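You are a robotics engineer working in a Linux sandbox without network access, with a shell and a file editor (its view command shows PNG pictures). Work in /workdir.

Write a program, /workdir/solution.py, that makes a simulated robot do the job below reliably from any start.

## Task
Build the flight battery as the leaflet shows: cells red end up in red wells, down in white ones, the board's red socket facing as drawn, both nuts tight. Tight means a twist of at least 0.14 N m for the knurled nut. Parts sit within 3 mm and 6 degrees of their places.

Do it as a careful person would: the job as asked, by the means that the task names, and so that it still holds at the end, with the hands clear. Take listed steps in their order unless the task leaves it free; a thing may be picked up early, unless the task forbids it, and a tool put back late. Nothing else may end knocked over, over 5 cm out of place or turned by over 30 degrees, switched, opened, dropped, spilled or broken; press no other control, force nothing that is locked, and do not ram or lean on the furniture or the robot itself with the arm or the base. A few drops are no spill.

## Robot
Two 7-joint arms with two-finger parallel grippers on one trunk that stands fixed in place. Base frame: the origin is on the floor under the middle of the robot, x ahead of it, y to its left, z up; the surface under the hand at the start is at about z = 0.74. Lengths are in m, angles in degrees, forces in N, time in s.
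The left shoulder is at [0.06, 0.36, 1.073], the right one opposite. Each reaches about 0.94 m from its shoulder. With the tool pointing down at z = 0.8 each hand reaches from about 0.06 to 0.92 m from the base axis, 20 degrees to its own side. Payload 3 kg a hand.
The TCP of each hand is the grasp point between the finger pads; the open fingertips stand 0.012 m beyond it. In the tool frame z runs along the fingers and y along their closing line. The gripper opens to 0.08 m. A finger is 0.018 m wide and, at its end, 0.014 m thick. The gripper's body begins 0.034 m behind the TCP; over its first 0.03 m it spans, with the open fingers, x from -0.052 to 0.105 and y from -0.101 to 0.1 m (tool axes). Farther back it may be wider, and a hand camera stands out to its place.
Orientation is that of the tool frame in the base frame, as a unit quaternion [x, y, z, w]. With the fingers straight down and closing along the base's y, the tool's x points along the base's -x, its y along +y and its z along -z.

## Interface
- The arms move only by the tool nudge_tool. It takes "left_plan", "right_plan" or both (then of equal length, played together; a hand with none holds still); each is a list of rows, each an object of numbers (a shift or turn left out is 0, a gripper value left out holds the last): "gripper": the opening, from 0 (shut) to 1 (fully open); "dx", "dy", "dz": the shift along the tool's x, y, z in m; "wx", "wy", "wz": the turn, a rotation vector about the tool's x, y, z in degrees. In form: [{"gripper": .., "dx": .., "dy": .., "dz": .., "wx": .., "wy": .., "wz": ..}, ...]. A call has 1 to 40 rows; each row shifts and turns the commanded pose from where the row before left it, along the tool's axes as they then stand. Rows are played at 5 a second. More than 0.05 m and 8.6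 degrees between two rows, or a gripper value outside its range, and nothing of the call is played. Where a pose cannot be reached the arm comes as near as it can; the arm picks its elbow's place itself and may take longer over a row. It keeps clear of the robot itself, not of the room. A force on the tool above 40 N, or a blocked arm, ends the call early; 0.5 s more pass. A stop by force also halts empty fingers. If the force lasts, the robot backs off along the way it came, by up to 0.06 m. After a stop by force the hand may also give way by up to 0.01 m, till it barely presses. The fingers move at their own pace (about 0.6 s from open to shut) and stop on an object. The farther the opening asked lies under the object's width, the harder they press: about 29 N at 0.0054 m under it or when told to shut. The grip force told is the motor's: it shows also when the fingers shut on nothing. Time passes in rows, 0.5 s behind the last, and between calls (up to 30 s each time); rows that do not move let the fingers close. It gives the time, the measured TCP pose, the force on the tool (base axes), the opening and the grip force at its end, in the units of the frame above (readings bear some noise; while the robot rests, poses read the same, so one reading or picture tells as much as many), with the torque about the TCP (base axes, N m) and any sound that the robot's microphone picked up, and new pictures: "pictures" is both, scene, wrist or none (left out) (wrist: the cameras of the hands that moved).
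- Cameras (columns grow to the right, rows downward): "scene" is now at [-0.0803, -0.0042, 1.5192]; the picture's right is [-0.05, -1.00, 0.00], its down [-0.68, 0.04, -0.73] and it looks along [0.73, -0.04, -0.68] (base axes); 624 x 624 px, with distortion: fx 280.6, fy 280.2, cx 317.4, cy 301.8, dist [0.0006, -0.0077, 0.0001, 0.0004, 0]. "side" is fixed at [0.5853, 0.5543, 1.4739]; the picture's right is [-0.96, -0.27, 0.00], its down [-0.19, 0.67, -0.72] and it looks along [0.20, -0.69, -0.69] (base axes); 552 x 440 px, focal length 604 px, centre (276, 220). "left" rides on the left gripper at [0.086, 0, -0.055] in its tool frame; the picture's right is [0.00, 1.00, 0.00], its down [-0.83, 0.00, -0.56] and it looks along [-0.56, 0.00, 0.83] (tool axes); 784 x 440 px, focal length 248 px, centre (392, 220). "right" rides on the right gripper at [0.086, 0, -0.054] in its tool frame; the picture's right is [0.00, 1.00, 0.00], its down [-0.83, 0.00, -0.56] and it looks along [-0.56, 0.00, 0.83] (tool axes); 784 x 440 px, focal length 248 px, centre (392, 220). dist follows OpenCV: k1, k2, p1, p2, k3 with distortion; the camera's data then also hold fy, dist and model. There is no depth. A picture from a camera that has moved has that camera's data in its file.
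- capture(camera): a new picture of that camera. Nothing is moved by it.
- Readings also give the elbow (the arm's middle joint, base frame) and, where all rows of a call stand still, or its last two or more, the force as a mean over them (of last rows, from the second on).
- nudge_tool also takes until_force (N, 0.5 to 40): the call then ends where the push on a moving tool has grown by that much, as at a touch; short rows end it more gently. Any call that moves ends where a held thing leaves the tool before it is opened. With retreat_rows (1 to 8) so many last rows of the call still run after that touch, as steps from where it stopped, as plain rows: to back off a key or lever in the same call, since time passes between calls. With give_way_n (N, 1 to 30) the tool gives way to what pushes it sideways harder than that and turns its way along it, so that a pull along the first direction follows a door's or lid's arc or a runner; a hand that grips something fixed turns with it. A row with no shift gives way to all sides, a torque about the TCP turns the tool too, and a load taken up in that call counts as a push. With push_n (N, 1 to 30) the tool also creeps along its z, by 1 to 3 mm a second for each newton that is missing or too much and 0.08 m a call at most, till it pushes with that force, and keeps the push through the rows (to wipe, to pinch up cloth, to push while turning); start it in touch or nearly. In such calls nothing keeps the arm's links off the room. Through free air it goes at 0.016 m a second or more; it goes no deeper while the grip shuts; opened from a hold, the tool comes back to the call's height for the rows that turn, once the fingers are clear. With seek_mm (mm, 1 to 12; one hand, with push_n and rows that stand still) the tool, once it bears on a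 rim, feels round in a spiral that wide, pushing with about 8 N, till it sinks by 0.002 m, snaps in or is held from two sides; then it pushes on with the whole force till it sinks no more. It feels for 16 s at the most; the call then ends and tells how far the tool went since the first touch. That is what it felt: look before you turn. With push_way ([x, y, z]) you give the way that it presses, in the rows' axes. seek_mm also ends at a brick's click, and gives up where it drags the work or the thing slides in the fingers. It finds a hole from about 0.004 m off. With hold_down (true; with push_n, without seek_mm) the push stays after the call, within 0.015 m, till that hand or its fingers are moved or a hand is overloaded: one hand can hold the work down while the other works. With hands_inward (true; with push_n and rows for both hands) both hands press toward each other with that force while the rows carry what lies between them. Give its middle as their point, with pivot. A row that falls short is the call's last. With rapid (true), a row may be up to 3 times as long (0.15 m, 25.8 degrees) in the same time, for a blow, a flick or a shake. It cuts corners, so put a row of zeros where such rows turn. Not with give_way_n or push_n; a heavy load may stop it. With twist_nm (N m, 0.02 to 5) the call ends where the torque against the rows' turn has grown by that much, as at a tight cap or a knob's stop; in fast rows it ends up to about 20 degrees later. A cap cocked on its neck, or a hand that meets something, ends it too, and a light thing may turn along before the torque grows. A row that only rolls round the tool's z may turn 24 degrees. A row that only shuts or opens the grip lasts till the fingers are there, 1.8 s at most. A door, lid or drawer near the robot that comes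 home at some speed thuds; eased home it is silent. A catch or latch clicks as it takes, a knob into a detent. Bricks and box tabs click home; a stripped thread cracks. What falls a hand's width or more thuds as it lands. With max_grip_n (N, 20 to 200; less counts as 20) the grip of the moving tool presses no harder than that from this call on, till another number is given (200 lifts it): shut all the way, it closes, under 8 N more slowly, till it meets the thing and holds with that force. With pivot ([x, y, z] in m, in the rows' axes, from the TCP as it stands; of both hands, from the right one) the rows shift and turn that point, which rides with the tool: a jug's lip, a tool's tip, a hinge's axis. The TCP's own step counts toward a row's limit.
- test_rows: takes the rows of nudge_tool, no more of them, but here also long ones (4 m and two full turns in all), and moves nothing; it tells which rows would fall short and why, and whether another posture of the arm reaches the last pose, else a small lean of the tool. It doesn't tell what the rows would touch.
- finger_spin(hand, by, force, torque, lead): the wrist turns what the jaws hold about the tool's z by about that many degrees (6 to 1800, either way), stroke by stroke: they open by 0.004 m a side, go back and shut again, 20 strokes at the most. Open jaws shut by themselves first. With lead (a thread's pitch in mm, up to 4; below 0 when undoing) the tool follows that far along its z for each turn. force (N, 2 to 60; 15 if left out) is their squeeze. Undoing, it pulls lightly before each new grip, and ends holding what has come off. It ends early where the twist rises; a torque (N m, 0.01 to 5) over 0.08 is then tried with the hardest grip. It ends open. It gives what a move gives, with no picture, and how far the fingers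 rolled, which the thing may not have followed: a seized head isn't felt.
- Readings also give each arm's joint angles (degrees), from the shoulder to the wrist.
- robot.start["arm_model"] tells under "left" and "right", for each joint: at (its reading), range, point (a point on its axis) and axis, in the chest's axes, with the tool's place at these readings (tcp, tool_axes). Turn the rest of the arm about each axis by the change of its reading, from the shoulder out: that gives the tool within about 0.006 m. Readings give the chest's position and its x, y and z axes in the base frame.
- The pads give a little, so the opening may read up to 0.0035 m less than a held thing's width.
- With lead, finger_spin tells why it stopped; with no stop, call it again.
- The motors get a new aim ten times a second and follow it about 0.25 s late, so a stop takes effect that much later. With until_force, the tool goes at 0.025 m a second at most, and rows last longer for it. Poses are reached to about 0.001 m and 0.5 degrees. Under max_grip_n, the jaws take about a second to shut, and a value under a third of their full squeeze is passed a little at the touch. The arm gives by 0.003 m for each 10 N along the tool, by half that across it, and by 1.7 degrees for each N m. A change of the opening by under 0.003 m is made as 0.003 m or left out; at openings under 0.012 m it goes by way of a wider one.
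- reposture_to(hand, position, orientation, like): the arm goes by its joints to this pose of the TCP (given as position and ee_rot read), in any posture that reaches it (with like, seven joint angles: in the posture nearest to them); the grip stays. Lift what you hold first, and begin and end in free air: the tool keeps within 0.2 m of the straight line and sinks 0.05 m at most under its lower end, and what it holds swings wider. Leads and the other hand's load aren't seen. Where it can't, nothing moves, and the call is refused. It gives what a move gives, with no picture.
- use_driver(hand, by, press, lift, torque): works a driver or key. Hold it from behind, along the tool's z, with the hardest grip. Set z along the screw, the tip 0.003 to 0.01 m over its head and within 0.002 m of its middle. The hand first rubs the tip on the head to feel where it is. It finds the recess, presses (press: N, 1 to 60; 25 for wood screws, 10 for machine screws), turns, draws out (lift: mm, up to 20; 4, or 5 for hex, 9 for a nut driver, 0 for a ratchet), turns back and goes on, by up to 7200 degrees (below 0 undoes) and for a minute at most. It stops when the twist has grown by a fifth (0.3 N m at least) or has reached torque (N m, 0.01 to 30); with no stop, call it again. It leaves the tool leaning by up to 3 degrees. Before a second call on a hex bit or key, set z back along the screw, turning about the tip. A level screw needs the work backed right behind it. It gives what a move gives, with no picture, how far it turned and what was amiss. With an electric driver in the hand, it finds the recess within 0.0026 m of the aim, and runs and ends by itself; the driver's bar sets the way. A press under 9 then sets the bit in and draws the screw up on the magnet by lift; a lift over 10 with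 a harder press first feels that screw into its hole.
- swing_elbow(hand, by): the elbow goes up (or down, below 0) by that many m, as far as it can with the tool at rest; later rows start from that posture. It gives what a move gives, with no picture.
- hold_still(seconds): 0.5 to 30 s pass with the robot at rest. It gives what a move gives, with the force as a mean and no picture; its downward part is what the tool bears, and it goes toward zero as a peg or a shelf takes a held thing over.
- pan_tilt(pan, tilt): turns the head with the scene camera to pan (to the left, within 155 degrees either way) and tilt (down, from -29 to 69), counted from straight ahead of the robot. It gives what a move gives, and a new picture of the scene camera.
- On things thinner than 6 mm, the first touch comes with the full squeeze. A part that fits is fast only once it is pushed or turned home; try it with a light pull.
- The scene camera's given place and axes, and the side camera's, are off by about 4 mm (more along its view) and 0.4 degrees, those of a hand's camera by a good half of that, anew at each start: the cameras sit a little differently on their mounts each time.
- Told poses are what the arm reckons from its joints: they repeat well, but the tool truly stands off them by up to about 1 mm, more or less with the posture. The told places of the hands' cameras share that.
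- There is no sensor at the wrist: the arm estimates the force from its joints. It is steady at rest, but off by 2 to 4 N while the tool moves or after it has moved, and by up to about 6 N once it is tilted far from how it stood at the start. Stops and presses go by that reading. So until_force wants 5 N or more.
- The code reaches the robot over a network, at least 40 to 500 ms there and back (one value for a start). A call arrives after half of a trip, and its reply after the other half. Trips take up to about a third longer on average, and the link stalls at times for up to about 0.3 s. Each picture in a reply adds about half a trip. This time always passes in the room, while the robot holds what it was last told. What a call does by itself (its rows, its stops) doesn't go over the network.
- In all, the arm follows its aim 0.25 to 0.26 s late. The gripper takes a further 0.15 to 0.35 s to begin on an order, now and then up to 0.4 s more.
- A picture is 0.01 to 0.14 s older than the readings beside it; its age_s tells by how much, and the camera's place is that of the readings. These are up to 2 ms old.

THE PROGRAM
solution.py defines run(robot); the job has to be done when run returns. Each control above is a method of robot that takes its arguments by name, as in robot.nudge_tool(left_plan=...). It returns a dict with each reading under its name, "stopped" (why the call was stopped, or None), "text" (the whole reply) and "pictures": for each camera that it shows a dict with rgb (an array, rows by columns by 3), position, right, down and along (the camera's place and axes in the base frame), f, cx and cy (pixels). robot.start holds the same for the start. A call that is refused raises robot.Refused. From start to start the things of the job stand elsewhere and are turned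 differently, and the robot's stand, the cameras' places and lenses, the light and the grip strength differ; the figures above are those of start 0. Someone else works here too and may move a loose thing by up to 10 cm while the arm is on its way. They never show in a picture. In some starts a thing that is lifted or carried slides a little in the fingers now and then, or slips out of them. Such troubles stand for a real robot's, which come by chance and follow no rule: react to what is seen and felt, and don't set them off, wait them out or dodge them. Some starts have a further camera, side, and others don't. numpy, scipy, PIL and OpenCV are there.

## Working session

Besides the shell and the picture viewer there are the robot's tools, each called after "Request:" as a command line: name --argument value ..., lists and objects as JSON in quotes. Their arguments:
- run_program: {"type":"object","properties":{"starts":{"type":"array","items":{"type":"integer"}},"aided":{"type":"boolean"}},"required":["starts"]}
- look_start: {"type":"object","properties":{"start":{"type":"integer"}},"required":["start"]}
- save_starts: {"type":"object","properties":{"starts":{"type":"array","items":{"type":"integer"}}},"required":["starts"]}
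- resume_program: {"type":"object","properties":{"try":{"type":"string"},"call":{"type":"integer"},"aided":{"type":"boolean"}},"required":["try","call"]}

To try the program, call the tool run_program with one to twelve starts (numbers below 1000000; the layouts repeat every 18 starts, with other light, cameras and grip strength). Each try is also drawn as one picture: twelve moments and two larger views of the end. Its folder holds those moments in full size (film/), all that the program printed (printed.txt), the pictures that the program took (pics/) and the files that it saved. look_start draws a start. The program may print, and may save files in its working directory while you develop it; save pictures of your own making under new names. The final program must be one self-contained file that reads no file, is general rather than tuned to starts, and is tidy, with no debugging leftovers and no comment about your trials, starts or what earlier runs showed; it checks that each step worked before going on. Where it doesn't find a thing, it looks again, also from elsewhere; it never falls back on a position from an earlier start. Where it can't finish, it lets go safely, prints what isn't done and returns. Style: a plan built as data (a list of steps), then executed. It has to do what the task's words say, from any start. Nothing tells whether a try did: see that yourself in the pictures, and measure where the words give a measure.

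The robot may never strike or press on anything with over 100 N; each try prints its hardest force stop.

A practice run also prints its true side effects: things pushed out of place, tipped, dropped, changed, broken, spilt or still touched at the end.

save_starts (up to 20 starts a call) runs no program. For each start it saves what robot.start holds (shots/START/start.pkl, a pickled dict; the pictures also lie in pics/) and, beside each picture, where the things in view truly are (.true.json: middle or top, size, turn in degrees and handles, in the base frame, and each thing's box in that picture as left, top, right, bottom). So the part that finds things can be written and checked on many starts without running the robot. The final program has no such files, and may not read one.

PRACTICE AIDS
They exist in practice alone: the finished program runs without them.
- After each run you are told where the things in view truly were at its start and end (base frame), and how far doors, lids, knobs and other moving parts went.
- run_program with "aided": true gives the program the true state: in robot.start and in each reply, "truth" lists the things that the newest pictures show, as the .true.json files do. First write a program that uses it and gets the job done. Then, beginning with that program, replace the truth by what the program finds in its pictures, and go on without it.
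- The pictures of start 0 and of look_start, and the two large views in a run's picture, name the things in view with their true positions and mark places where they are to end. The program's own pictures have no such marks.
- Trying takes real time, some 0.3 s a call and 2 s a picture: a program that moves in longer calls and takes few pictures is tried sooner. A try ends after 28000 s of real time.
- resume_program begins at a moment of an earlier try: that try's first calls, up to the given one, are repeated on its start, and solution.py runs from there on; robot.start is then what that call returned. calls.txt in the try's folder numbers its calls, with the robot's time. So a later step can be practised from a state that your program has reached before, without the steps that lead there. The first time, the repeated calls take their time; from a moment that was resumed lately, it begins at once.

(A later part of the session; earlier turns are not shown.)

```bash
cd /workdir; cat src/d_bench.py src/e_arms.py
```

```text
# ------------------------------------------------------------------- bench

WINDOW, GRID = (0.40, 1.14, -0.62, 0.54), 0.005
REACH = (0.40, 0.94, -0.62, 0.54)
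HEAP_HEIGHT, LEAFLET_HEIGHT, LEAFLET_SLOPE = 0.016, 0.27, 2.75
SEEN, WELL_SEEN = 0.45, 0.65        # qualities of a fit
FAR_REACHES, NEAR_REACHES = (6, 4, 3, 2, 2), (9, 6, 4, 2, 2)
NEARBY = [shift(x * MM, y * MM) for x, y in ((0, 0), (5, 0), (-5, 0), (0, 5), (0, -5))]


@dataclass(eq=False)
class Part:
    """A part of the kit, as it was last seen."""
    rest: Rest
    pose: np.ndarray        # in the base frame, or in the tool's while it is held
    quality: float = 1.0    # how well it was seen
    askew: bool = False     # whether it leans on something

    @property
    def name(self):
        return self.rest.name

    @property
    def solids(self):
        return self.rest.solids

    @property
    def foot(self):
        return self.pose @ inverse(self.rest.lie)


def nearest_rest(name, frame):
    """The rest that a part in this pose comes nearest to, and the pose rolled to suit it if the part is round."""
    if name in ("cell", "nut"):
        axis = frame[:3, 2]
        frame = flat(*frame[:3, 3], heading(axis)) @ turn("y", np.degrees(np.arccos(axis[2].clip(-1, 1))))
    rests = (rest for rest in RESTS + OVERTURNED if rest.name == name)
    rest = max(rests, key=lambda rest: frame[2, :3] @ rest.lie[2, :3])
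    foot = frame @ inverse(rest.lie)
    return rest, frame if rest.period else foot @ turn("z", -heading(foot[:3, 0])) @ rest.lie


def easiest_rest(part):
    """The rest that a held part is nearest to while the fingers point down."""
    return nearest_rest(part.name, turn("y", 180) @ part.pose)[0]


def sighting(views, guess, others, reaches):
    """A part as the views nearest to it show it, if it is about where it is guessed to be."""
    upright = np.abs(guess.rest.lie[2, :3])
    spread = (4, 4, 4, 6, 6, 6) if guess.askew else (*(4 - 3.7 * upright), *(0.01 + 6 * upright))
    facing = [view for view in views if view.within(view.project(guess.pose[:3, 3]))]
    nearest, start = sorted(facing, key=lambda view: distance(view.eye, guess.pose))[:3], guess.pose
    if not nearest:
        return replace(guess, quality=0.0)
    if guess.askew:
        start = fit(nearest, guess.solids, start, (6, 6, 6, 10, 10, 10), others, (12, 9, 6, 4)).pose
    fits = sorted((fit([view], guess.solids, start, spread, others, reaches) for view in nearest),
                  key=lambda result: -result.quality)
    seen = replace(guess, pose=fits[0].pose, quality=np.mean([result.quality for result in fits[:2]]))
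    if seen.askew:
        seen.rest, seen.pose = nearest_rest(seen.name, seen.pose)
        seen.pose = raised(seen.pose, max(TABLE - lowest(seen.solids, seen.pose), 0))
        seen.quality -= 0.1     # the freer fit has to be plainly the better one
    return seen


def best_of(parts):
    return max(parts, key=lambda part: part.quality)


def square_edges(corners):
    """The rectangle that suits a convex outline: each side's outward normal, and how far out it lies."""
    sides = (np.roll(corners, 1, 0) - corners) @ (1, 1j)
    yaw = np.angle((np.abs(sides) * np.exp(4j * np.angle(sides))).sum(), deg=True) / 4
    normals = np.array([turn("z", yaw + by)[:2, 0] for by in (0, 90, 180, 270)])
    return normals, (corners @ normals.T).max(0)


class Bench:
    """What is known of the table and of the things on it."""

    def __init__(self):
        self.parts = []         # all that rest on the table, the pack among them
        self.pack = None        # the base, with all that is built onto it
        self.built = []         # the seats that are filled
        self.tried = []         # the poses at which parts were to be grasped in the present step
        self.grid = table_grid(WINDOW, GRID)
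        self.heights = np.zeros(self.grid.shape[:2])    # of the things that are no parts
        self.top = np.ones(self.grid.shape[:2], bool)   # the stretch of table that the kit lies on
        self.normals, self.edges = square_edges(1.15 * np.array([(1, 0), (0, 1), (-1, 0), (0, -1)]))
        self.sleeves = []
        self.mapped = False

    @staticmethod
    def at(layer, points):
        index = ((points[..., :2] - WINDOW[::2]) / GRID).round().astype(int).clip(0, np.array(layer.shape) - 1)
        return layer[index[..., 0], index[..., 1]]

    def inland(self, point):
        """How far a point is from each of the table's edges."""
        return self.edges - self.normals @ point[:2]

    def named(self, name):
        return [part for part in self.parts if part.name == name]

    def wanted(self, name):
        """How many such parts are not built in yet."""
        return KIT[name] - sum(seat.name == name for seat in self.built)

    def missing(self):
        return [name for name in KIT if len(self.named(name)) < self.wanted(name)]

    def fill(self, seat, filled=True):
        """Notes whether a seat holds its part."""
        self.built = [each for each in self.built if each is not seat] + [seat] * filled
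        solids = sum((each.solids for each in self.built), BASE)
        self.pack.rest = replace(self.pack.rest, solids=solids, top=solids)

    def things(self, *but):
        """The models of the resting parts with their poses."""
        return [(part.solids, part.pose) for part in self.parts if part not in but]

    def built_in(self, seats):
        """The models of the parts on these seats, with the pack's pose."""
        return [(seat.solids, self.pack.pose) for seat in seats]

    def obstacles(self, *but):
        """Points on the resting parts and on all that is no part."""
        heaps = (self.grid + self.heights[..., None] * (0, 0, 1))[::2, ::2][self.heights[::2, ::2] > 0]
        things = self.things(*but) + [(SLEEVE, foot) for foot in self.sleeves]
        return np.vstack([heaps, *(apply(frame, surface(solids)) for solids, frame in things)])

    def footprint(self, things):
        """How far each grid point is from the things, seen from above."""
        taken = np.zeros(self.grid.shape[:2], np.uint8)
        for solids, frame in things:
            cells = ((apply(frame, surface(solids))[:, :2] - WINDOW[::2]) / GRID).round().astype(np.int32)
            cv2.fillConvexPoly(taken, cv2.convexHull(cells[:, ::-1].copy()), 1)
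        return ndimage.distance_transform_edt(taken == 0) * GRID if things else np.ones(taken.shape)

    def free_space(self, *but):
        """How far each grid point is from the parts, from all that is no part and from the table's edge."""
        return np.minimum(self.footprint(self.things(*but)),
                          GRID * ndimage.distance_transform_edt(self.top & (self.heights == 0)))

    def on_pack(self, frame):
        local = apply(inverse(self.pack.pose), frame[:3, 3]) / MM
        return self.pack in self.parts and BASE[0].outside(local) < 0

    def resting(self, rest, foot):
        """A part that rests flat at this place, on the table or on the plate that is there."""
        if rest.name == "base" or not self.mapped:
            on_plate = rest.name == "cell"
        else:
            on_plate = self.at(self.heights, foot[:3, 3]) > 0 or self.on_pack(foot)
        foot = flat(*foot[:2, 3], TABLE + on_plate * PLATE * MM, heading(foot[:3, 0]))
        return Part(rest, foot @ rest.lie, askew=rest is LYING)

    def look_for(self, part, view):
        """A resting part as a close view shows it: at its place, else near it, else leaning there."""
        others = self.things(part)
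        if part.rest is ON_RIM:     # it shows well only from straight above
            return part
        if part is self.pack:
            return self.look_for_pack([view], others, NEAR_REACHES)
        guesses = [self.resting(part.rest, part.foot)] + [part] * part.askew
        seen = best_of(sighting([view], guess, others, NEAR_REACHES) for guess in guesses)
        if seen.quality < WELL_SEEN:
            seen = best_of(sighting([view], replace(guess, pose=by @ guess.pose), others, NEAR_REACHES)
                           for guess in guesses for by in NEARBY)
        if seen.quality < WELL_SEEN:
            seen = best_of([seen, sighting([view], replace(seen, askew=True), others, NEAR_REACHES)])
        return seen

    def look_for_pack(self, views, others, reaches):
        """The pack as the views show it: at its place, else farther off, and by its plate if it is covered."""
        pack, veiled = self.pack, replace(self.pack.rest, solids=VEILED, top=VEILED, period=180)
        seen = sighting(views, self.resting(pack.rest, pack.pose), others, reaches)
        if seen.quality < WELL_SEEN:
            window = np.repeat(pack.pose[:2, 3], 2) + (-0.2, 0.2, -0.2, 0.2)
            for foot in [by @ pack.pose for by in NEARBY] + scan(views, veiled, window, lambda points: True, 3):
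                foot = foot @ turn("z", 180 * (foot[:3, 0] @ pack.pose[:3, 0] < 0))
                whole, plate = (sighting(views, self.resting(rest, foot), others, reaches)
                                for rest in (pack.rest, veiled))
                seen = best_of([seen, whole, Part(pack.rest, plate.pose, min(plate.quality - 0.2, SEEN + 0.03))])
        return seen

    def read(self, views):
        """Finds the parts anew, and maps the table unless that is done."""
        regions = [plain_regions(view) for view in views]
        bare, seen = np.any([(known * plain > 0.5, known > 0) for plain, known in (
            view.from_above(np.sign(numbers), self.grid) for view, numbers in zip(views, regions))], 0)
        likely = (ndimage.distance_transform_edt(~bare) * GRID < 0.055) & ndimage.binary_dilation(~bare)
        if self.mapped:
            likely = self.heights < 0.04
        self.parts = []
        for name in KIT:
            self.parts += self.find(views, name, likely)
            if not self.parts:
                return
            self.pack = self.parts[0]
        if not self.mapped:
            self.map_table(views, regions, seen & ~bare)

    def find(self, views, name, likely):
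        """The parts of this name: those that rest flat and, if they are too few, those that lean or lie higher."""
        wanted, others = self.wanted(name), self.things(*self.parts[1:])
        if name == "base" and self.built:
            return self.best([self.look_for_pack(views, others, FAR_REACHES)])
        rests = [rest for rest in RESTS if rest.name == name]
        taken = self.built_in(self.built) if name == "cell" and self.mapped else others
        allowed = functools.partial(self.at, likely & (self.footprint(taken) > 0))
        guesses = [self.resting(rest, foot) for rest in rests if wanted
                   for foot in scan(views, rest, WINDOW, allowed, wanted + 2, (name == "cell") * 2 * MM)]
        found = [sighting(views, guess, others, FAR_REACHES) for guess in guesses]
        if name == "nut":       # a speck on the table can pass for the hole alone
            found = [part for part in found if part.quality > 0.7]
        trusted = sum(self.trust(part) > WELL_SEEN for part in self.best(found))
        if self.mapped and name != "base" and trusted < wanted:
            found += self.strays(views, rests[0], likely & self.top, others)
        return self.best(found)[:wanted]

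    def strays(self, views, rest, likely, others):
        """Parts that have come to rest on other things or in an odd way."""
        found = []
        if rest.name == "cell":
            frames = leaning_cells(views, WINDOW, functools.partial(self.at, likely), self.wanted("cell") + 3,
                                   self.things())
            guesses = [Part(*nearest_rest("cell", frame), askew=True) for frame in frames]
        else:
            if rest.name == "nut":
                free, masked = self.free_space(), [view.behind(self.things()) for view in views]
                found = [Part(ON_RIM, foot @ ON_RIM.lie, SEEN + score / 2)
                         for foot, score in nuts_on_rims(masked, REACH, functools.partial(self.at, free > 0))]
                screwed_on = self.built_in(seat for seat in self.built if seat.thread)
                likely = likely & (free == 0) & (self.footprint(screwed_on) > 0)
            allowed = functools.partial(self.at, likely)
            overturned = [way for way in OVERTURNED if way.name == rest.name]
            guesses = [self.resting(way, foot) for way in overturned for foot in scan(views, way, WINDOW, allowed, 2)]
            guesses += [Part(way, foot @ way.lie, askew=True) for way in (rest, *overturned)
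                        for level in (5, 12, 22, 45, 73) for foot in scan(views, way, WINDOW, allowed, 2, level * MM)]
        return found + [sighting(views, guess, others, NEAR_REACHES) for guess in guesses]

    def trust(self, part):
        """How well a part was seen, less something for each vain attempt to take it from there."""
        return part.quality - 0.08 * sum(distance(tool, part.pose) < 0.03 for tool in self.tried)

    def best(self, sightings):
        """The good sightings, one for each place, the most trusted first."""
        kept = []
        for part in sorted(sightings, key=lambda part: -part.quality):
            if part.quality > SEEN and all(distance(part.pose, rival.pose) > 0.017 for rival in kept):
                kept.append(part)
        return sorted(kept, key=self.trust, reverse=True)

    def map_table(self, views, regions, covered):
        """Finds the table's edges and the heights of what covers it.

        That is the holder where cells stand; anything else is taken for a heap as steep as a leaflet.
        """
        ring = apply(self.pack.pose, [turn("z", yaw)[:3, 0] * 0.09 for yaw in range(0, 360, 2)])
        votes = np.zeros(self.grid.shape[:2])
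        for view, numbers in zip(views, regions):
            around, known = view.from_above(numbers, ring[None])
            around = around[(known > 0) & (around > 0)].round().astype(int)
            if len(around):
                table = (numbers == np.bincount(around).argmax()).astype(np.float32)
                votes += np.prod(view.from_above(table, self.grid), 0)
        hull = cv2.convexHull(cv2.findNonZero((votes > 1.5).astype(np.uint8)))
        self.top = cv2.fillConvexPoly(np.zeros(votes.shape, np.uint8), hull, 1) > 0
        self.normals, self.edges = square_edges(hull[:, 0, ::-1] * GRID + WINDOW[::2])
        cells = self.named("cell")
        self.sleeves = [cell.foot for cell in cells]
        group = tuple(disc(*cell.pose[:2, 3] / MM, CELL_WIDTH, 0, 0) for cell in cells)
        from_cells = self.footprint([(group, pose())] if cells else [])
        covered = ndimage.binary_opening(covered & (self.footprint(self.things(*cells)) > 0.012), np.ones((6, 6)))
        heaps = covered & (from_cells > 0.03)
        slopes = LEAFLET_SLOPE * GRID * (ndimage.distance_transform_edt(heaps) - 1)
        self.heights = np.where(heaps, slopes.clip(HEAP_HEIGHT, LEAFLET_HEIGHT), (from_cells < 0.013) * PLATE * MM)


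# -------------------------------------------------------------------- arms

SIDE = {"left": 1, "right": -1}
FULL_OPENING = 0.08
STILL = {"dz": 0.0}
PLAIN_POSTURE = [0, 12, 0, 105, 0, 62, 0]


class Setback(Exception):
    """A step went wrong in a way that another attempt may mend."""


def other(hand):
    return "right" if hand == "left" else "left"


def shoulder(hand):
    return np.array([0.06, 0.36 * SIDE[hand], 1.073])


def lean_and_yaw(hand, tool):
    """A tool's lean from straight down, as a rotation vector, and its yaw as the wrist winds to it."""
    x, y, z = tool[:3, 2]
    lean = unit(np.array([y, -x, 0])) * np.degrees(np.arctan2(np.hypot(x, y), -z))
    upright = (rotated(-lean) @ tool)[:3, 0]
    middle = unwound_yaw(hand, tool[:3, 3])
    return lean, middle + wrap(heading(-upright) - middle)


def unwound_yaw(hand, position):
    """The yaw at which the wrist is in the middle of its range."""
    return heading(position - shoulder(hand)) - 45 * SIDE[hand]


def poses_between(hand, start, end, stride):
    """Tool poses along the straight way, close enough together to be rows."""
    (lean, yaw), (last_lean, last_yaw) = lean_and_yaw(hand, start), lean_and_yaw(hand, end)
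    angle = np.linalg.norm(last_lean - lean) + abs(last_yaw - yaw)
    count = int(max(distance(start, end) / stride, angle / 8)) + 1
    return [pose(start[:3, 3] + t * (end[:3, 3] - start[:3, 3])) @ rotated(lean + t * (last_lean - lean))
            @ downward((0, 0, 0), yaw + t * (last_yaw - yaw)) for t in np.arange(1, count + 1) / count]


def row(start, end):
    """The row of nudge_tool that leads from one pose to the next."""
    values = *apply(inverse(start), end[:3, 3]), *rotation_between(start, end)
    return dict(zip(("dx", "dy", "dz", "wx", "wy", "wz"), map(float, values)))


def jaws(opening):
    return {"gripper": opening / FULL_OPENING}


class Arms:
    """Both arms with their cameras, as the latest reply tells them."""

    def __init__(self, robot):
        self.robot, self.reply = robot, robot.start
        self.mounts, self.balances, self.calibrated = {}, {}, set()
        for hand in HANDS:
            picture = robot.start["pictures"][hand]
            axes = np.column_stack([picture[axis] for axis in ("right", "down", "along")])
            self.mounts[hand] = inverse(self.tool(hand)) @ pose(picture["position"], axes)

    def tool(self, hand):
        return pose(self.reply[f"{hand}_position"], Rotation.from_quat(self.reply[f"{hand}_ee_rot"]).as_matrix())

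    def opening(self, hand):
        return self.reply[f"{hand}_gripper_width"]

    def view(self, hand):
        """The picture that came with the latest reply."""
        return View(self.reply["pictures"][hand], self.tool(hand), self.mounts[hand],
                    self.opening(hand), self.balances.get(hand, np.ones(3)))

    def calibrate(self):
        """Learns from the latest pictures where the cameras really sit and what they make of the grey table."""
        for hand in HANDS:
            view = self.view(hand)
            if hand not in self.balances:
                colours, known = view.from_above(view.rgb, table_grid((0.58, 0.82, -0.3, 0.2), 0.01))
                grey = np.median(colours[known > 0], axis=0)
                self.balances[hand] = grey.mean() / grey
            if hand not in self.calibrated and (mount := true_mount(view)) is not None:
                self.mounts[hand] = mount
                self.calibrated.add(hand)

    def twisted(self, hand):
        """Whether the arm has worked itself into an awkward posture."""
        joints = self.reply[f"{hand}_joint angles"]
        return abs(joints[2]) > 35 or joints[1] < -10

    def unwind(self, hand, tool):
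        """Takes the tool to this pose by the joints, into a plain posture, if that can be done."""
        with contextlib.suppress(self.robot.Refused):
            self.reply = self.robot.reposture_to(hand=hand, position=tool[:3, 3].tolist(), like=PLAIN_POSTURE,
                                                 orientation=Rotation.from_matrix(tool[:3, :3]).as_quat().tolist())

    def rows(self, hand, way, stride=0.04):
        """The rows that lead from where the tool stands through the poses of the way."""
        poses = [self.tool(hand)]
        for end in way:
            poses += poses_between(hand, poses[-1], end, stride)
        return [row(a, b) for a, b in itertools.pairwise(poses)]

    def play(self, plans, look=False, **options):
        """Plays each hand's rows; tells whether they were stopped."""
        length = max(map(len, plans.values())) + look
        for first in range(0, length, 40):
            last = min(first + 40, length)
            self.reply = self.robot.nudge_tool(
                **{f"{hand}_plan": (rows + [STILL] * length)[first:last] for hand, rows in plans.items()},
                pictures="wrist" if look and last == length else "none", **options)
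            if self.reply["stopped"]:
                return True
        return False
```

```bash
cd /workdir; cat src/f_planning.py
```

```text
# ---------------------------------------------------------------- planning

WORK_SPOT = np.array([0.63, 0.0])
HOVER = TABLE + 0.11        # the height of an empty hand that looks at a part
INLAND = 0.09               # how far from the table's edges a part is handled, where there is a choice
HANDOVER = 50               # the cost of having to pass a cell to the other hand
MAKESHIFT = 200             # the cost of having to set a part down and take it anew


@dataclass(frozen=True, eq=False)
class Seat:
    """Where a part is to go, in the pack's frame."""
    name: str
    place: np.ndarray
    turns: tuple    # the turns about its upright axis that will do
    entry: float    # how far above its place it first meets something, in millimetres
    thread: float = 0.0     # how far it is then screwed down

    @property
    def model(self):
        return nearest_rest(self.name, self.place)[0].solids

    @property
    def solids(self):
        """What the part adds to the pack's model; a nut may be anywhere on the thread."""
        model = (disc(0, 0, NUT_WIDTH, -self.thread, NUT_HEIGHT),) if self.thread else self.model
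        return tuple(solid.placed(self.place) for solid in model)


@dataclass(frozen=True, eq=False)
class Grasp:
    """A grip on a certain part, by a certain hand at a certain angle."""
    hand: str
    part: Part
    grip: Grip
    yaw: float
    pitch: float

    @property
    def tool(self):
        height = self.grip.tips * MM + tips_below(self.pitch)
        return self.part.foot @ downward((self.grip.x * MM, self.grip.y * MM, height), self.yaw, self.pitch)

    @property
    def poised(self):
        """Where the hand looks at the part before it comes down on it."""
        tool = self.tool
        return pose(self.part.foot[:3, 2] * max(HOVER - tool[2, 3], 0.05)) @ tool

    @property
    def in_hand(self):
        return inverse(self.tool) @ self.part.pose


def tips_below(pitch):
    """How far the fingertips reach below the TCP."""
    return 0.012 * np.cos(np.radians(pitch)) + 0.009 * np.sin(np.radians(abs(pitch)))


def strain(hand, tool):
    """How hard a pose is for the arm: about 0 if it is easy, infinite if it is out of reach."""
    back = shoulder(hand) - apply(tool, (0, 0, -0.207))
    spare = 0.719 - np.linalg.norm(back - 0.088 * unit(back - (back @ tool[:3, 2]) * tool[:3, 2]))
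    wound = abs(lean_and_yaw(hand, tool)[1] - unwound_yaw(hand, tool[:3, 3]))
    if spare < 0.008 or wound > 152:
        return np.inf
    stretch = max(0.04 - spare, 0) * 60 + max(0.016 - spare, 0) * 1500
    return stretch + (wound / 120) ** 4 + max(-tool[1, 3] * SIDE[hand], 0) * 5


def clearance(solids, frame, points):
    """How near the points come to a model."""
    local = apply(inverse(frame), points) / MM
    local = local[(np.abs(local[:, :2]) < 150).all(1)]
    return min(solid.gap(local).min(initial=100) for solid in solids if solid.filled) * MM


def room(tool, opening, obstacles):
    """How far the hand stays from the obstacles, and its body from the table."""
    fingers = finger_solids(round(opening, 3))
    if lowest(fingers, tool) < TABLE + MM:
        return -np.inf
    return min(clearance(fingers + HAND_BODY, tool, obstacles), lowest(HAND_BODY, tool) - TABLE)


def pose_cost(hand, tool, opening, obstacles, least):
    """How hard and how cramped a pose is; infinite if it is out of reach or leaves less than the least room."""
    cost = strain(hand, tool)
    if np.isinf(cost):
        return cost
    gap = room(tool, opening, obstacles)
    return cost + max(0.012 - gap, 0) * 400 if gap >= least else np.inf


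def best_placing(hand, part, in_hand, width, place, turns, obstacles):
    """The least costly way to put a held part in its place: its cost and the part's pose."""
    centre = flat(*place[:3, 3], heading(place[:3, 0]))
    closing = (inverse(centre) @ place @ inverse(in_hand))[:3, 1]
    square = 0 if part.name not in ("cell", "nut") or abs(place[2, 2]) < 0.5 else 90 - heading(closing)
    poses = [centre @ turn("z", square + yaw) @ inverse(centre) @ place for yaw in turns]
    return min(((pose_cost(hand, final @ inverse(in_hand), width + 0.003, obstacles, -0.001), final)
                for final in poses), key=lambda option: option[0])


def handovers_needed(in_hand, place):
    """How often a held cell has to change hands until its free end is the one that goes down."""
    if in_hand[:3, 2] @ in_hand[:3, 3] * place[2, 2] > 0:
        return 1
    return 0 if abs(in_hand[2, 2]) > 0.6 else 2


def grasps(part, obstacles, least=0.002):
    """The grasps of a part that leave the hand so much room, with their costs, the best first."""
    options = []
    for hand, grip in itertools.product(HANDS, part.rest.grips):
        for pitch, yaw in itertools.product(grip.pitches, grip.yaws):
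            grasp = Grasp(hand, part, grip, yaw, pitch)
            cost = pose_cost(hand, grasp.tool, grip.opening * MM, obstacles, least)
            if cost < np.inf and max(strain(hand, lifted(grasp.tool, HOVER)), strain(hand, grasp.poised)) < np.inf:
                options.append((cost + abs(pitch) / 8 + grip.cost + MAKESHIFT * grip.makeshift, grasp))
    return sorted(options, key=lambda option: option[0])


def best_grasp(bench, parts, place, turns):
    """The best way to take one of the parts for this place, unlike those already tried; None if there is none.

    If no grasp will do for the place, any is given by which the part can be taken elsewhere.
    """
    best, least = None, np.inf
    for margin in (0.002, 0.0, -0.003):
        for part in parts:
            obstacles = bench.obstacles(part)
            for cost, grasp in grasps(part, obstacles, margin):
                if cost >= least:
                    break
                cost += 15 * sum(distance(tool, grasp.tool) < 0.02 and angle_between(tool, grasp.tool) < 25
                                 for tool in bench.tried)
                if not grasp.grip.makeshift:
                    changes = handovers_needed(grasp.in_hand, place) if part.name == "cell" else 0
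                    cost += HANDOVER * changes or min(MAKESHIFT, best_placing(
                        grasp.hand, part, grasp.in_hand, grasp.grip.width * MM, place, turns, obstacles)[0])
                if cost < least and all(room(tool, grasp.grip.opening * MM, obstacles) >= margin
                                        for tool in poses_between(grasp.hand, grasp.poised, grasp.tool, 0.008)):
                    best, least = grasp, cost
        if best:
            return best
    return None


def spot_cost(bench, frame, askew):
    """How ill a place on the table is suited to work there."""
    too_far, at_edge = max(frame[0, 3] - 0.71, 0), max(INLAND - bench.inland(frame[:3, 3]).min(), 0)
    return 20 * np.linalg.norm(frame[:2, 3] - WORK_SPOT) + 80 * too_far + 120 * at_edge + askew / 20


def free_places(bench, part, yaws):
    """Poses on the table in which the part has room, with their costs, the best first."""
    space, options = bench.free_space(part), []
    outline = apply(part.rest.lie, surface(part.solids[:2])[::3])
    for (x, y, _), yaw in itertools.product(table_grid((0.51, 0.78, -0.24, 0.25), 0.015).reshape(-1, 3), yaws):
        foot = flat(x, y, TABLE, yaw)
        gap = bench.at(space, apply(foot, outline)).min()
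        if gap > 0.012:
            cost = spot_cost(bench, foot, abs(yaw - 90)) + max(0.05 - gap, 0) * 60
            options.append((cost, foot @ part.rest.lie))
    return sorted(options, key=lambda option: option[0])


def nut_turner(pack, stud):
    """The hand for the nut on this stud, and the yaw at which its camera points away from the pack."""
    outward = pack[:3, 0] * np.sign(stud)
    return "left" if outward[1] > 0 else "right", heading(-outward)


def over_nut(pack, stud, yaw, pitch=0.0):
    """The tool's pose with the fingers around the nut on this stud, just clear of the board."""
    return downward(apply(pack, (stud * MM, 0, (NUT_SEAT + 2.5) * MM + tips_below(pitch))), yaw, pitch)


def work_cost(pack, obstacles, takings):
    """How much a pack standing there would hinder the work on its nuts and the taking of the flat parts."""
    cost = 0.0
    for stud in STUDS:
        hand, yaw = nut_turner(pack, stud)
        middle = unwound_yaw(hand, pack[:3, 3])
        tools = [over_nut(pack, stud, middle + by) for by in (-120, -40, 40, 120)]
        tools.append(over_nut(pack, stud, yaw, -45))
        cost += np.mean([pose_cost(hand, tool, 0.03, obstacles, 0.008) for tool in tools])
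    block = apply(pack, surface((Solid(0, 0, 114, 58, 15, 40, STUD_TOP),)))
    for options in takings:
        least = options[0][0] + 20
        for price, grasp in options:
            if price < least:
                least = min(least, price + max(0.025 - clearance(HAND_BODY, grasp.tool, block), 0) * 400)
        cost += least - options[0][0]
    return cost


def work_spot(bench):
    """The pose in which the pack is best built; None if there is no room for it."""
    base, best, least = bench.pack, None, np.inf
    takings = [grasps(part, bench.obstacles(base, part))[:20]
               for part in bench.parts if part.name not in ("base", "cell")]
    obstacles, askew = bench.obstacles(base), abs(heading(base.pose[:3, 0]) % 180 - 90)
    options = [(spot_cost(bench, base.pose, askew) - 1.5, base.pose)] if askew < 30 else []
    for cost, pack in options + free_places(bench, base, (90, 75, 105, 60, 120))[:150]:
        if cost < least:
            cost += work_cost(pack, obstacles, filter(None, takings))
            if cost < least:
                best, least = pack, cost
    return best


def handover_poses(bench, giver, part):
    """Both hands' poses at which a held part, its axis level, goes from one to the other and is thus turned over."""
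    hands, catch, in_hand = (giver, other(giver)), CATCHES[part.name], part.pose
    free_end = np.sign(in_hand[:3, 2] @ in_hand[:3, 3] if part.name == "cell" else in_hand[2, 2])
    reach = catch.tips * MM + tips_below(0)
    options = []
    for roll, yaw in itertools.product(range(0, 360, 10), catch.yaws):
        level = turn("x", 90 * SIDE[giver] * free_end) @ turn("z", roll)
        options.append((level @ inverse(in_hand),
                        level @ turn("x", 90 - 90 * free_end) @ downward((catch.x * MM, 0, reach), yaw)))

    def oddness(tools):
        angles = [lean_and_yaw(hand, shift(*WORK_SPOT, 1.0) @ tool) for hand, tool in zip(hands, tools)]
        return sum(np.linalg.norm(lean) + abs(yaw) / 2 for lean, yaw in angles)

    about_middle, obstacles, space = min(options, key=oddness), bench.obstacles(), bench.free_space()
    best, least = None, np.inf
    for point in table_grid((0.52, 0.7, -0.16, 0.17), 0.04).reshape(-1, 3):
        tools = [pose(point + (0, 0, 0.21)) @ tool for tool in about_middle]
        cost = sum(pose_cost(hand, tool, catch.opening * MM, obstacles, 0.015) for hand, tool in zip(hands, tools))
        cost -= 40 * min(bench.at(space, point), 0.1)
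        if cost < least:
            best, least = tools, cost
    return best


def parking(bench, hand):
    """Where an idle hand waits: off to its side, and short of the wall that may stand behind the table."""
    spots = np.linspace((0.64, 0.46, 1.07), (0.45, 0.36, 1.07), 9) * (1, SIDE[hand], 1)
    far = bench.normals[:, 0] > 0.35
    return downward(next((spot for spot in spots if bench.inland(spot)[far].min() > 0.13), spots[-1]))


def turning_point(bench, up, over, loaded):
    """A place on the robot's side of a way where the hand may turn; a load is kept well over the table."""
    a, b = up[:3, 3], over[:3, 3]
    least = np.minimum(bench.inland(a), bench.inland(b)).clip(max=INLAND) - MM
    points = np.linspace((min(a[0], b[0]) - 0.08, *(a + b)[1:] / 2), (a + b) / 2, 12)
    return next(point for point in points if not loaded or all(bench.inland(point) > least))


def route(bench, hand, start, goal, opening, load):
    """The lowest way up, across and down that leaves the hand and its load room; None if there is none."""
    obstacles = bench.obstacles()

    def clear(tool):
        if load:
            frame = tool @ load.pose
            if min(clearance(load.solids, frame, obstacles), lowest(load.solids, frame) - TABLE) < 0.01:
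                return False
        return room(tool, opening, obstacles) > 0.01

    for level in TABLE + np.array((0.07, 0.09, 0.11, 0.13, 0.16, 0.2, 0.26, 0.34)):
        up, over = lifted(start, level), lifted(goal, level)
        nearer = turning_point(bench, up, over, load is not None)
        for turning in ([], [pose(up[:3, 3], over[:3, :3])], [pose(over[:3, 3], up[:3, :3])],
                        [pose(nearer, up[:3, :3]), pose(nearer, over[:3, :3])]):
            way = [up, *turning, over]
            if all(strain(hand, tool) < np.inf for tool in turning) and clear(up) and clear(over) and all(
                    clear(tool) for a, b in itertools.pairwise(way) for tool in poses_between(hand, a, b, 0.015)):
                return [*way, goal]
    return None
```

```bash
cd /workdir; cat src/g_job.py src/h_plan.py
```

```text
# --------------------------------------------------------------------- job

SURVEYS = (((0.53, 0.20, 1.08, -10), (0.70, 0.18, 1.08, -5), (0.58, 0.32, 1.07, 0)),
           ((0.50, 0.14, 1.05, 5), (0.62, 0.15, 1.06, 10), (0.72, 0.30, 1.07, 5)))
TOUCH = 7.0         # newtons
AIMS = ((0, 0), (0, 0), (1.1, 0), (-1.1, 0), (0, 1.1), (0, -1.1), (2.2, 0), (-2.2, 0))     # millimetres
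THREAD_PITCH = 0.0007
LONG_STROKE, SHORT_STROKE = 270, 64
RUN_DOWN = 7        # long strokes; they leave a nut just above the board
SEATING_TURN, FULL_TURN = 2200, 2400    # from the start of a nut's thread: to the board, and beyond tight
MOST_STROKES = 40   # short ones in one attempt
TIGHT_GRIP = 40     # newtons; the pads slip on a nut before its thread can strip
TWIST = 0.16        # newton metres that a tight nut has to withstand


def roll_rows(degrees, lead=THREAD_PITCH):
    """Rows that roll the tool about its fingers and let it follow the thread."""
    count = int(abs(degrees) / 23) + 1
    return [{"wz": degrees / count, "dz": lead * degrees / count / 360}] * count


class Job:
    """The actions that the plan is made of."""

    def __init__(self, robot):
        self.arms, self.bench = Arms(robot), Bench()
        self.held = dict.fromkeys(HANDS)
        self.strokes = dict.fromkeys(STUDS, 0)  # the long strokes begun on each nut
        self.turned = dict.fromkeys(STUDS, 0)   # how far each nut is known to have been turned

    # ---- moving

    def move(self, hand, *way, stride=0.04, opening=None, **options):
        """Goes through the poses of the way; with until_force, tells whether a touch ended it."""
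        rows = self.arms.rows(hand, way, min(stride, 0.016) if self.held[hand] else stride)
        if opening is not None:
            rows[0] |= jaws(opening)
        stopped = self.arms.play({hand: rows}, **options)
        self.check_hold(hand)
        if stopped and "until_force" not in options:
            raise Setback(f"the {hand} arm was stopped: {self.arms.reply['stopped']}")
        tool = self.arms.tool(hand)
        if not stopped and (distance(tool, way[-1]) > 0.005 or angle_between(tool, way[-1]) > 4):
            if tool[2, 3] > HOVER + 0.06:
                self.arms.unwind(hand, downward((0.52, 0.25 * SIDE[hand], 1.08)))
            raise Setback(f"the {hand} arm fell short")
        return stopped

    def feel(self, hand, goal, what):
        """Goes gently to a goal where nothing should be in the way."""
        start = self.arms.tool(hand)
        if self.move(hand, goal, stride=0.005, until_force=TOUCH + 2):
            self.move(hand, start, stride=0.01)
            raise Setback(f"the fingers met something on their way to the {what}")

    def check_hold(self, hand):
        """Makes sure that the hand still has its part."""
        part = self.held[hand]
        if part and "left the tool" in (self.arms.reply["stopped"] or ""):
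            self.arms.play({hand: [STILL] * 5})
        if part and self.arms.opening(hand) < min(grip.width for grip in part.rest.grips) * MM / 2:
            self.held[hand] = None
            raise Setback(f"the {part.name} slipped out of the {hand} hand")

    def set_jaws(self, hand, opening):
        self.arms.play({hand: [jaws(opening)]})

    def shut_on(self, hand, width, what, **options):
        """Shuts the jaws, and opens them again if there is nothing of that width between them."""
        opening = self.arms.opening(hand)
        self.arms.play({hand: [jaws(0)]}, **options)
        if abs(self.arms.opening(hand) - width * MM) > 0.003:
            self.set_jaws(hand, min(opening, FULL_OPENING))
            raise Setback(f"the fingers missed the {what}")

    def travel(self, hand, goal, opening=None, **options):
        """Goes up, across and down to the goal, clear of all that is known."""
        width = max(opening or 0, self.arms.opening(hand))
        way = route(self.bench, hand, self.arms.tool(hand), goal, width, self.held[hand])
        if way is None:
            raise Setback(f"no clear way for the {hand} hand")
        if opening is not None:
            self.move(hand, way.pop(0))
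        self.move(hand, *way, opening=opening, **options)

    def rise(self, hand, **options):
        tool = self.arms.tool(hand)
        self.move(hand, lifted(tool, max(HOVER, tool[2, 3] + 0.035)), stride=0.015, **options)

    def park(self, hand):
        goal = parking(self.bench, hand)
        if distance(self.arms.tool(hand), goal) > 0.02:
            self.travel(hand, goal)
        if self.arms.twisted(hand):
            self.arms.unwind(hand, goal)

    # ---- looking

    def view(self, hand):
        view, part = self.arms.view(hand), self.held[hand]
        return view.behind([(part.solids, view.tool @ part.pose)]) if part else view

    def look_around(self, stops):
        """Views from both hands at these stops, each given as the left hand's x, y, z and pitch."""
        views = []
        for x, y, z, pitch in stops:
            goals = {hand: downward((x, y * SIDE[hand], z), 0, pitch) for hand in HANDS}
            plans = {hand: self.arms.rows(hand, [lifted(self.arms.tool(hand), z), goals[hand]]) for hand in HANDS}
            for rows in plans.values():
                rows[-1] |= jaws(FULL_OPENING)
            if self.arms.play({hand: rows + [STILL] * 2 for hand, rows in plans.items()}, look=True):
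                raise Setback(f"the arms were stopped: {self.arms.reply['stopped']}")
            self.arms.calibrate()
            views += [self.arms.view(hand) for hand in HANDS]
        return views

    def survey(self):
        """Finds all parts, from further places if one is missing."""
        views = []
        for stops in SURVEYS:
            views += self.look_around(stops)
            self.bench.read(views)
            if not self.bench.missing():
                break
        self.stand_clear()
        if not self.bench.named("base"):
            raise Setback("the base is nowhere to be seen")
        self.bench.mapped = self.bench.mapped or not self.bench.missing()

    def locate(self, part, hand):
        """Corrects the pose of a resting part by the hand's latest picture."""
        seen, was = self.bench.look_for(part, self.view(hand)), part.pose
        if seen.quality < SEEN:
            raise Setback(f"the {part.name} is not where it was")
        same_rest = seen.rest is part.rest
        part.rest, part.pose, part.askew = seen.rest, seen.pose, seen.askew
        if distance(was, part.pose) > 0.015 or not same_rest:
            raise Setback(f"the {part.name} has moved")

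    def measure(self, hand):
        """Corrects how the held part sits in the hand by the latest picture."""
        view, part = self.arms.view(hand), self.held[hand]

        def fitted(slide, spread):
            axes = np.abs(part.pose[:3, :3].T)
            return fit([view], part.solids, view.tool @ shift(z=slide * MM) @ part.pose,
                       (*axes @ spread[:3], *axes @ spread[3:]), self.bench.things(), NEAR_REACHES)

        result = fitted(0, (1, 0.3, 0.4, 0.4, 0.7, 1.5))
        if result.quality < 0.8:
            slid = best_of(fitted(slide, (3, 0.5, 3, 1.5, 4, 2)) for slide in (0, 4, 8, 12, -4))
            sunk = apply(inverse(view.tool), slid.pose[:3, 3])[2] - part.pose[2, 3] > 2.5 * MM
            if slid.quality > result.quality + 0.08 and (sunk or result.quality < 0.6):
                result = slid
        if result.quality < 0.4:
            raise Setback(f"the {part.name} has shifted in the {hand} hand")
        part.pose = inverse(view.tool) @ result.pose

    # ---- handling

    def choose(self, parts, place, turns):
        """The best grasp of one of the parts, first of all of one that has fallen onto the pack."""
        fallen = [part for part in parts if self.bench.on_pack(part.pose)]
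        for some in (fallen, [part for part in parts if part not in fallen]):
            if grasp := best_grasp(self.bench, some, place, turns):
                return grasp
        self.bench.tried += [part.pose for part in parts]
        raise Setback("there is no such part that can be taken")

    def approach(self, grasp):
        self.park(other(grasp.hand))
        self.travel(grasp.hand, grasp.poised, grasp.grip.opening * MM, look=True)
        self.locate(grasp.part, grasp.hand)

    def pick(self, name, place, turns):
        """Takes a part of this name in a way that suits the place where it is to go; gives the grasp."""
        grasp = self.choose(self.bench.named(name), place, turns)
        if grasp.part.askew:
            self.approach(grasp)
            grasp = self.choose([grasp.part], place, turns)
        hand, part = grasp.hand, grasp.part
        self.bench.tried.append(grasp.tool)
        self.approach(grasp)
        self.move(hand, grasp.poised)
        self.feel(hand, grasp.tool, part.name)
        self.shut_on(hand, grasp.grip.width, part.name)
        self.bench.parts.remove(part)
        self.take(hand, part, grasp.tool)
        return grasp

    def take(self, hand, part, tool):
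        """Notes a part as held; the fingers have drawn it to their middle along their closing line."""
        now = self.arms.tool(hand)
        part.pose = shift(y=-apply(inverse(now), tool[:3, 3])[1]) @ inverse(now) @ part.pose
        self.held[hand], part.askew = part, False

    def release(self, hand):
        """Lets go; gives the part, with its pose in the base frame."""
        part, self.held[hand] = self.held[hand], None
        part.pose = self.arms.tool(hand) @ part.pose
        self.set_jaws(hand, min(self.arms.opening(hand) + 0.0045, FULL_OPENING))
        return part

    def lower(self, hand):
        """Lowers the held part till it touches, and leaves it there."""
        tool = self.arms.tool(hand)
        self.move(hand, raised(tool, TABLE - tool[2, 3]), stride=0.004, until_force=TOUCH)
        self.bench.parts.append(self.release(hand))
        self.rise(hand)

    def set_down(self, hand, places, turns):
        """Puts the held part on the table, in the first of the places that the hand can serve."""
        part, obstacles = self.held[hand], self.bench.obstacles()
        for place in places:
            cost, final = best_placing(hand, part, part.pose, self.arms.opening(hand), raised(place, 0.006),
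                                       turns, obstacles)
            if cost < np.inf:
                self.travel(hand, raised(final @ inverse(part.pose), 0.02))
                self.lower(hand)
                return
        raise Setback(f"no room to set the {part.name} down")

    def put_aside(self, hand):
        """Puts the held part down where there is room, the way up that is easiest; failing that, where it is."""
        part = self.held[hand]
        if part.rest is ON_RIM:     # it is let go aslant, and falls flat
            part.pose = part.pose @ turn("y", -21)
        if part is not self.bench.pack:
            part.rest = easiest_rest(part)
        places = [place for _, place in free_places(self.bench, part, (90,))]
        try:
            self.set_down(hand, places[:60], (0, 180) if part.rest.period else ALL_ROUND[::2])
        except Setback:
            if not self.held[hand]:
                raise
            self.lower(hand)

    def hand_over(self, giver):
        """Passes the held part to the other hand, which takes it from its free side."""
        taker, part = other(giver), self.held[giver]
        catch, poses = CATCHES[part.name], handover_poses(self.bench, giver, part)
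        if poses is None:
            raise Setback(f"no room to turn the {part.name} over")
        giving, taking = poses
        hold = apply(inverse(giving @ part.pose), taking[:3, 3])
        self.travel(giver, downward(giving[:3, 3]))     # leaning over at arm's length would flip the wrist
        self.travel(giver, giving, look=True)
        self.measure(giver)
        frame = self.arms.tool(giver) @ part.pose
        taking[:3, 3] = apply(frame, hold)
        self.travel(taker, taking @ shift(z=-0.07), catch.opening * MM)
        self.check_hold(giver)
        self.feel(taker, taking, part.name)
        self.shut_on(taker, catch.width, part.name)
        self.held[giver], part.pose = None, frame
        self.take(taker, part, taking)
        part.rest = easiest_rest(part)
        self.set_jaws(giver, min(self.arms.opening(giver) + 0.022, FULL_OPENING))
        self.move(giver, self.arms.tool(giver) @ shift(z=-0.07), stride=0.02)
        self.park(giver)
        return taker

    def insert(self, hand, seat):
        """Lowers the held part onto its seat, aiming by the hand's camera."""
        part, pack = self.held[hand], self.bench.pack
        cost, final = best_placing(hand, part, part.pose, self.arms.opening(hand), pack.pose @ seat.place,
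                                   seat.turns, self.bench.obstacles())
        if cost == np.inf:
            raise Setback(f"the {hand} hand can't put the {part.name} in as it holds it")
        place = inverse(pack.pose) @ final

        def above(height, aim=(0, 0)):
            tool = raised(pack.pose @ place @ inverse(part.pose), height * MM)
            return pose(turn("z", heading(tool[:3, 1]) - 90)[:3, :2] @ aim * MM) @ tool

        def look_again():
            self.measure(hand)
            self.locate(pack, hand)

        over_studs = STUD_TOP + 14 - lowest(part.solids, place) / MM
        self.travel(hand, above(over_studs), look=True)
        look_again()
        self.move(hand, above(over_studs))
        for aim in AIMS:
            self.move(hand, above(seat.entry + 6), stride=0.005, until_force=TOUCH + 2, look=True)
            look_again()
            self.move(hand, above(seat.entry + 3, aim), above(-3, aim), stride=0.003, until_force=TOUCH)
            # A nut is not lifted again: once it has found the thread, it would take the pack along.
            if seat.thread or self.arms.tool(hand)[2, 3] < above(seat.entry / 3)[2, 3]:
                return
        raise Setback(f"the {part.name} doesn't go home")

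    def seated(self, hand, seat):
        """Whether the hand's latest picture shows the seat's part in its place; notes it either way."""
        bench = self.bench
        bench.fill(seat)
        try:
            self.locate(bench.pack, hand)
        finally:
            bench.fill(seat, False)
        place, others = bench.pack.pose @ seat.place, bench.things(*bench.named(seat.name))
        starts = [raised(place, -depth * MM) for depth in np.arange(0, seat.thread + 1, 2)]
        seen = best_of(fit([self.view(hand)], seat.model, at, (0.6, 0.6, 1, 1, 1, 1), others) for at in starts)
        x, y, z = (seen.pose - place)[:3, 3] / MM
        if seen.quality < SEEN or seen.count < 12 or np.hypot(x, y) > 2.5 or not -seat.thread - 2 < z < 2:
            return False
        bench.parts = [part for part in bench.parts if part is bench.pack or distance(part.pose, place) > 0.01]
        bench.fill(seat)
        return True

    def inspect(self, seat):
        """Looks whether a part has come to sit on the seat."""
        spot = apply(self.bench.pack.pose, (*seat.place[:2, 3], (STUD_TOP + 45) * MM))
        hand = "left" if spot[1] > 0 else "right"
        self.park(other(hand))
        self.travel(hand, downward(spot), 0.06, look=True)
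        return self.seated(hand, seat)

    # ---- the steps

    def set_up_base(self):
        """Moves the base to where both hands can work on it."""
        base, spot = self.bench.pack, work_spot(self.bench)
        if spot is None:
            raise Setback("no room to work on the base")
        if spot is not base.pose:
            hand = self.pick("base", spot, (0, 180)).hand
            self.set_down(hand, [spot], (0, 180))
            self.move(hand, raised(self.arms.tool(hand), 0.02), look=True)
            self.locate(base, hand)

    def mount(self, seat):
        """Fetches a part and puts it on its seat, unless it has got there in an earlier attempt."""
        if self.bench.tried and self.inspect(seat):
            return
        grasp = self.pick(seat.name, self.bench.pack.pose @ seat.place, seat.turns)
        hand = grasp.hand
        if grasp.part.rest in OVERTURNED:
            self.hand_over(hand)
        if grasp.grip.makeshift:
            raise Setback(f"the {seat.name} has to be set down and taken anew")
        while seat.name == "cell" and handovers_needed(self.held[hand].pose, seat.place):
            hand = self.hand_over(hand)
        self.insert(hand, seat)
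        self.release(hand)
        self.rise(hand, look=True)
        if not self.seated(hand, seat):
            raise Setback(f"the {seat.name} is not in its place")

    def screw_on(self, seat):
        """Puts a nut on its stud and turns it down in long strokes, while it still runs freely."""
        self.mount(seat)
        pack, stud = self.bench.pack, round(seat.place[0, 3] / MM)
        hand, _ = nut_turner(pack.pose, stud)

        def start(height=0.0):
            yaw = unwound_yaw(hand, apply(pack.pose, seat.place[:3, 3])) + 135
            return raised(over_nut(pack.pose, stud, yaw), height)

        self.park(other(hand))
        self.travel(hand, start(0.035), 0.03, look=True)
        self.locate(pack, hand)
        self.move(hand, start(0.035))
        self.feel(hand, start(0.002), "nut")
        while self.strokes[stud] < RUN_DOWN:
            self.move(hand, start(0.002), start())
            self.shut_on(hand, NUT_WIDTH, "nut")
            self.strokes[stud] += 1
            rows = [*roll_rows(LONG_STROKE), STILL, jaws(0.03), *roll_rows(-LONG_STROKE, 0)]
            self.arms.play({hand: rows}, look=True)
            self.locate(pack, hand)
            self.turned[stud] += LONG_STROKE
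        self.rise(hand)

    def turn_nut(self, stud, least, tests):
        """Turns a nut at least so far, and on until it withstands so many tests of its tightness in a row.

        The other hand holds the pack by the other nut.
        """
        pack = self.bench.pack
        turner, _ = nut_turner(pack.pose, stud)
        self.park(turner)
        for hand, x, pitch, twist in ((other(turner), -stud, -45, 180), (turner, stud, 0, 32)):
            def goal(height=0.0):
                return raised(over_nut(pack.pose, x, nut_turner(pack.pose, stud)[1] + twist, pitch), height)

            self.travel(hand, goal(0.035), 0.034, look=True)
            self.locate(pack, hand)
            self.move(hand, goal(0.035))
            self.feel(hand, goal(), "nut")
            self.shut_on(hand, NUT_WIDTH, "nut", max_grip_n=TIGHT_GRIP)
        start = self.arms.tool(turner)

        def stroke(rows, **options):
            stopped = self.arms.play({turner: rows}, **options)
            angle = rotation_between(start, self.arms.tool(turner))[2]
            self.arms.play({turner: [jaws(0.03), *roll_rows(-angle, 0), STILL]})
            self.move(turner, start)
            self.shut_on(turner, NUT_WIDTH, "nut")
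            return stopped

        for _ in range(MOST_STROKES):
            stroke(roll_rows(SHORT_STROKE))
            self.turned[stud] += SHORT_STROKE
            if self.turned[stud] >= least and all(stroke([{"wz": 3.0}] * 8, twist_nm=TWIST) for _ in range(tests)):
                break
        else:
            raise Setback("the nut doesn't come tight")
        for hand in (turner, other(turner)):
            self.set_jaws(hand, 0.034)
            self.rise(hand)
            self.park(hand)

    def stand_clear(self):
        for hand in HANDS:
            self.park(hand)

    def let_go(self):
        """Frees both hands, setting down what they carry, and takes them out of the way."""
        for hand in sorted(HANDS, key=lambda hand: self.held[hand] is not None):
            if self.held[hand]:
                self.put_aside(hand)
            elif self.arms.tool(hand)[2, 3] < 1.0:
                self.set_jaws(hand, min(self.arms.opening(hand) + 0.006, FULL_OPENING))
                tool = self.arms.tool(hand)
                self.move(hand, tool @ shift(z=-0.05) if tool[2, 2] > -0.3 else raised(tool, 0.035), stride=0.015)
            self.park(hand)


# -------------------------------------------------------------------- plan

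@dataclass(frozen=True)
class Step:
    """One step of the plan: an action of the job, with its arguments."""
    name: str
    action: object
    arguments: tuple = ()


def cell_step(x, y):
    way_up = "up" if WELLS[x, y] == "red" else "down"
    place = shift(x * MM, y * MM, (WELL_FLOOR + CELL_END) * MM) @ turn("x", 0 if way_up == "up" else 180)
    return Step(f"cell red end {way_up} in the well at ({x:g}, {y:g})", Job.mount,
                (Seat("cell", place, (0, 180), WELL_TOP - WELL_FLOOR),))


def nut_step(number, stud):
    place = shift(stud * MM, 0, THREAD_START * MM)
    seat = Seat("nut", place, (0, 90, 180, 270), STUD_TOP - THREAD_START, THREAD_START - NUT_SEAT)
    return Step(f"screw nut {number} on", Job.screw_on, (seat,))


PLAN = [
    Step("find the parts", Job.survey),
    Step("set up the base", Job.set_up_base),
    *(cell_step(*well) for colour in ("red", "white") for well in WELLS if WELLS[well] == colour),
    Step("spacer", Job.mount, (Seat("spacer", shift(z=SPACER_SEAT * MM), (0, 180), STUD_TOP - SPACER_SEAT),)),
    # Unturned, the board has its red socket over the row with two red wells, as the leaflet draws it.
    Step("board", Job.mount, (Seat("board", shift(z=BOARD_SEAT * MM), (0,), STUD_TOP - BOARD_SEAT),)),
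    *(nut_step(number, stud) for number, stud in enumerate(STUDS, 1)),
    # Nut 1 is tightened last, so that the board is not drawn askew.
    Step("turn nut 1 down to the board", Job.turn_nut, (STUDS[0], SEATING_TURN, 0)),
    Step("tighten nut 2", Job.turn_nut, (STUDS[1], FULL_TURN, 3)),
    Step("tighten nut 1", Job.turn_nut, (STUDS[0], FULL_TURN, 3)),
    Step("hands clear", Job.stand_clear),
]
ATTEMPTS = 10


def carry_out(job, step):
    """Does a step; after a setback it frees the hands, looks at the table anew and tries again."""
    job.bench.tried = []
    for attempt in range(ATTEMPTS):
        try:
            if attempt:
                job.let_go()
                job.survey()
            step.action(job, *step.arguments)
            return True
        except (Setback, job.arms.robot.Refused) as trouble:
            print(f"{step.name}: {trouble}")
    return False


def run(robot):
    job = Job(robot)
    for number, step in enumerate(PLAN):
        if not carry_out(job, step):
            with contextlib.suppress(Setback, robot.Refused):
                job.let_go()
            print("Not done:", "; ".join(step.name for step in PLAN[number:]))
            return
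    print("The flight battery is built.")
```

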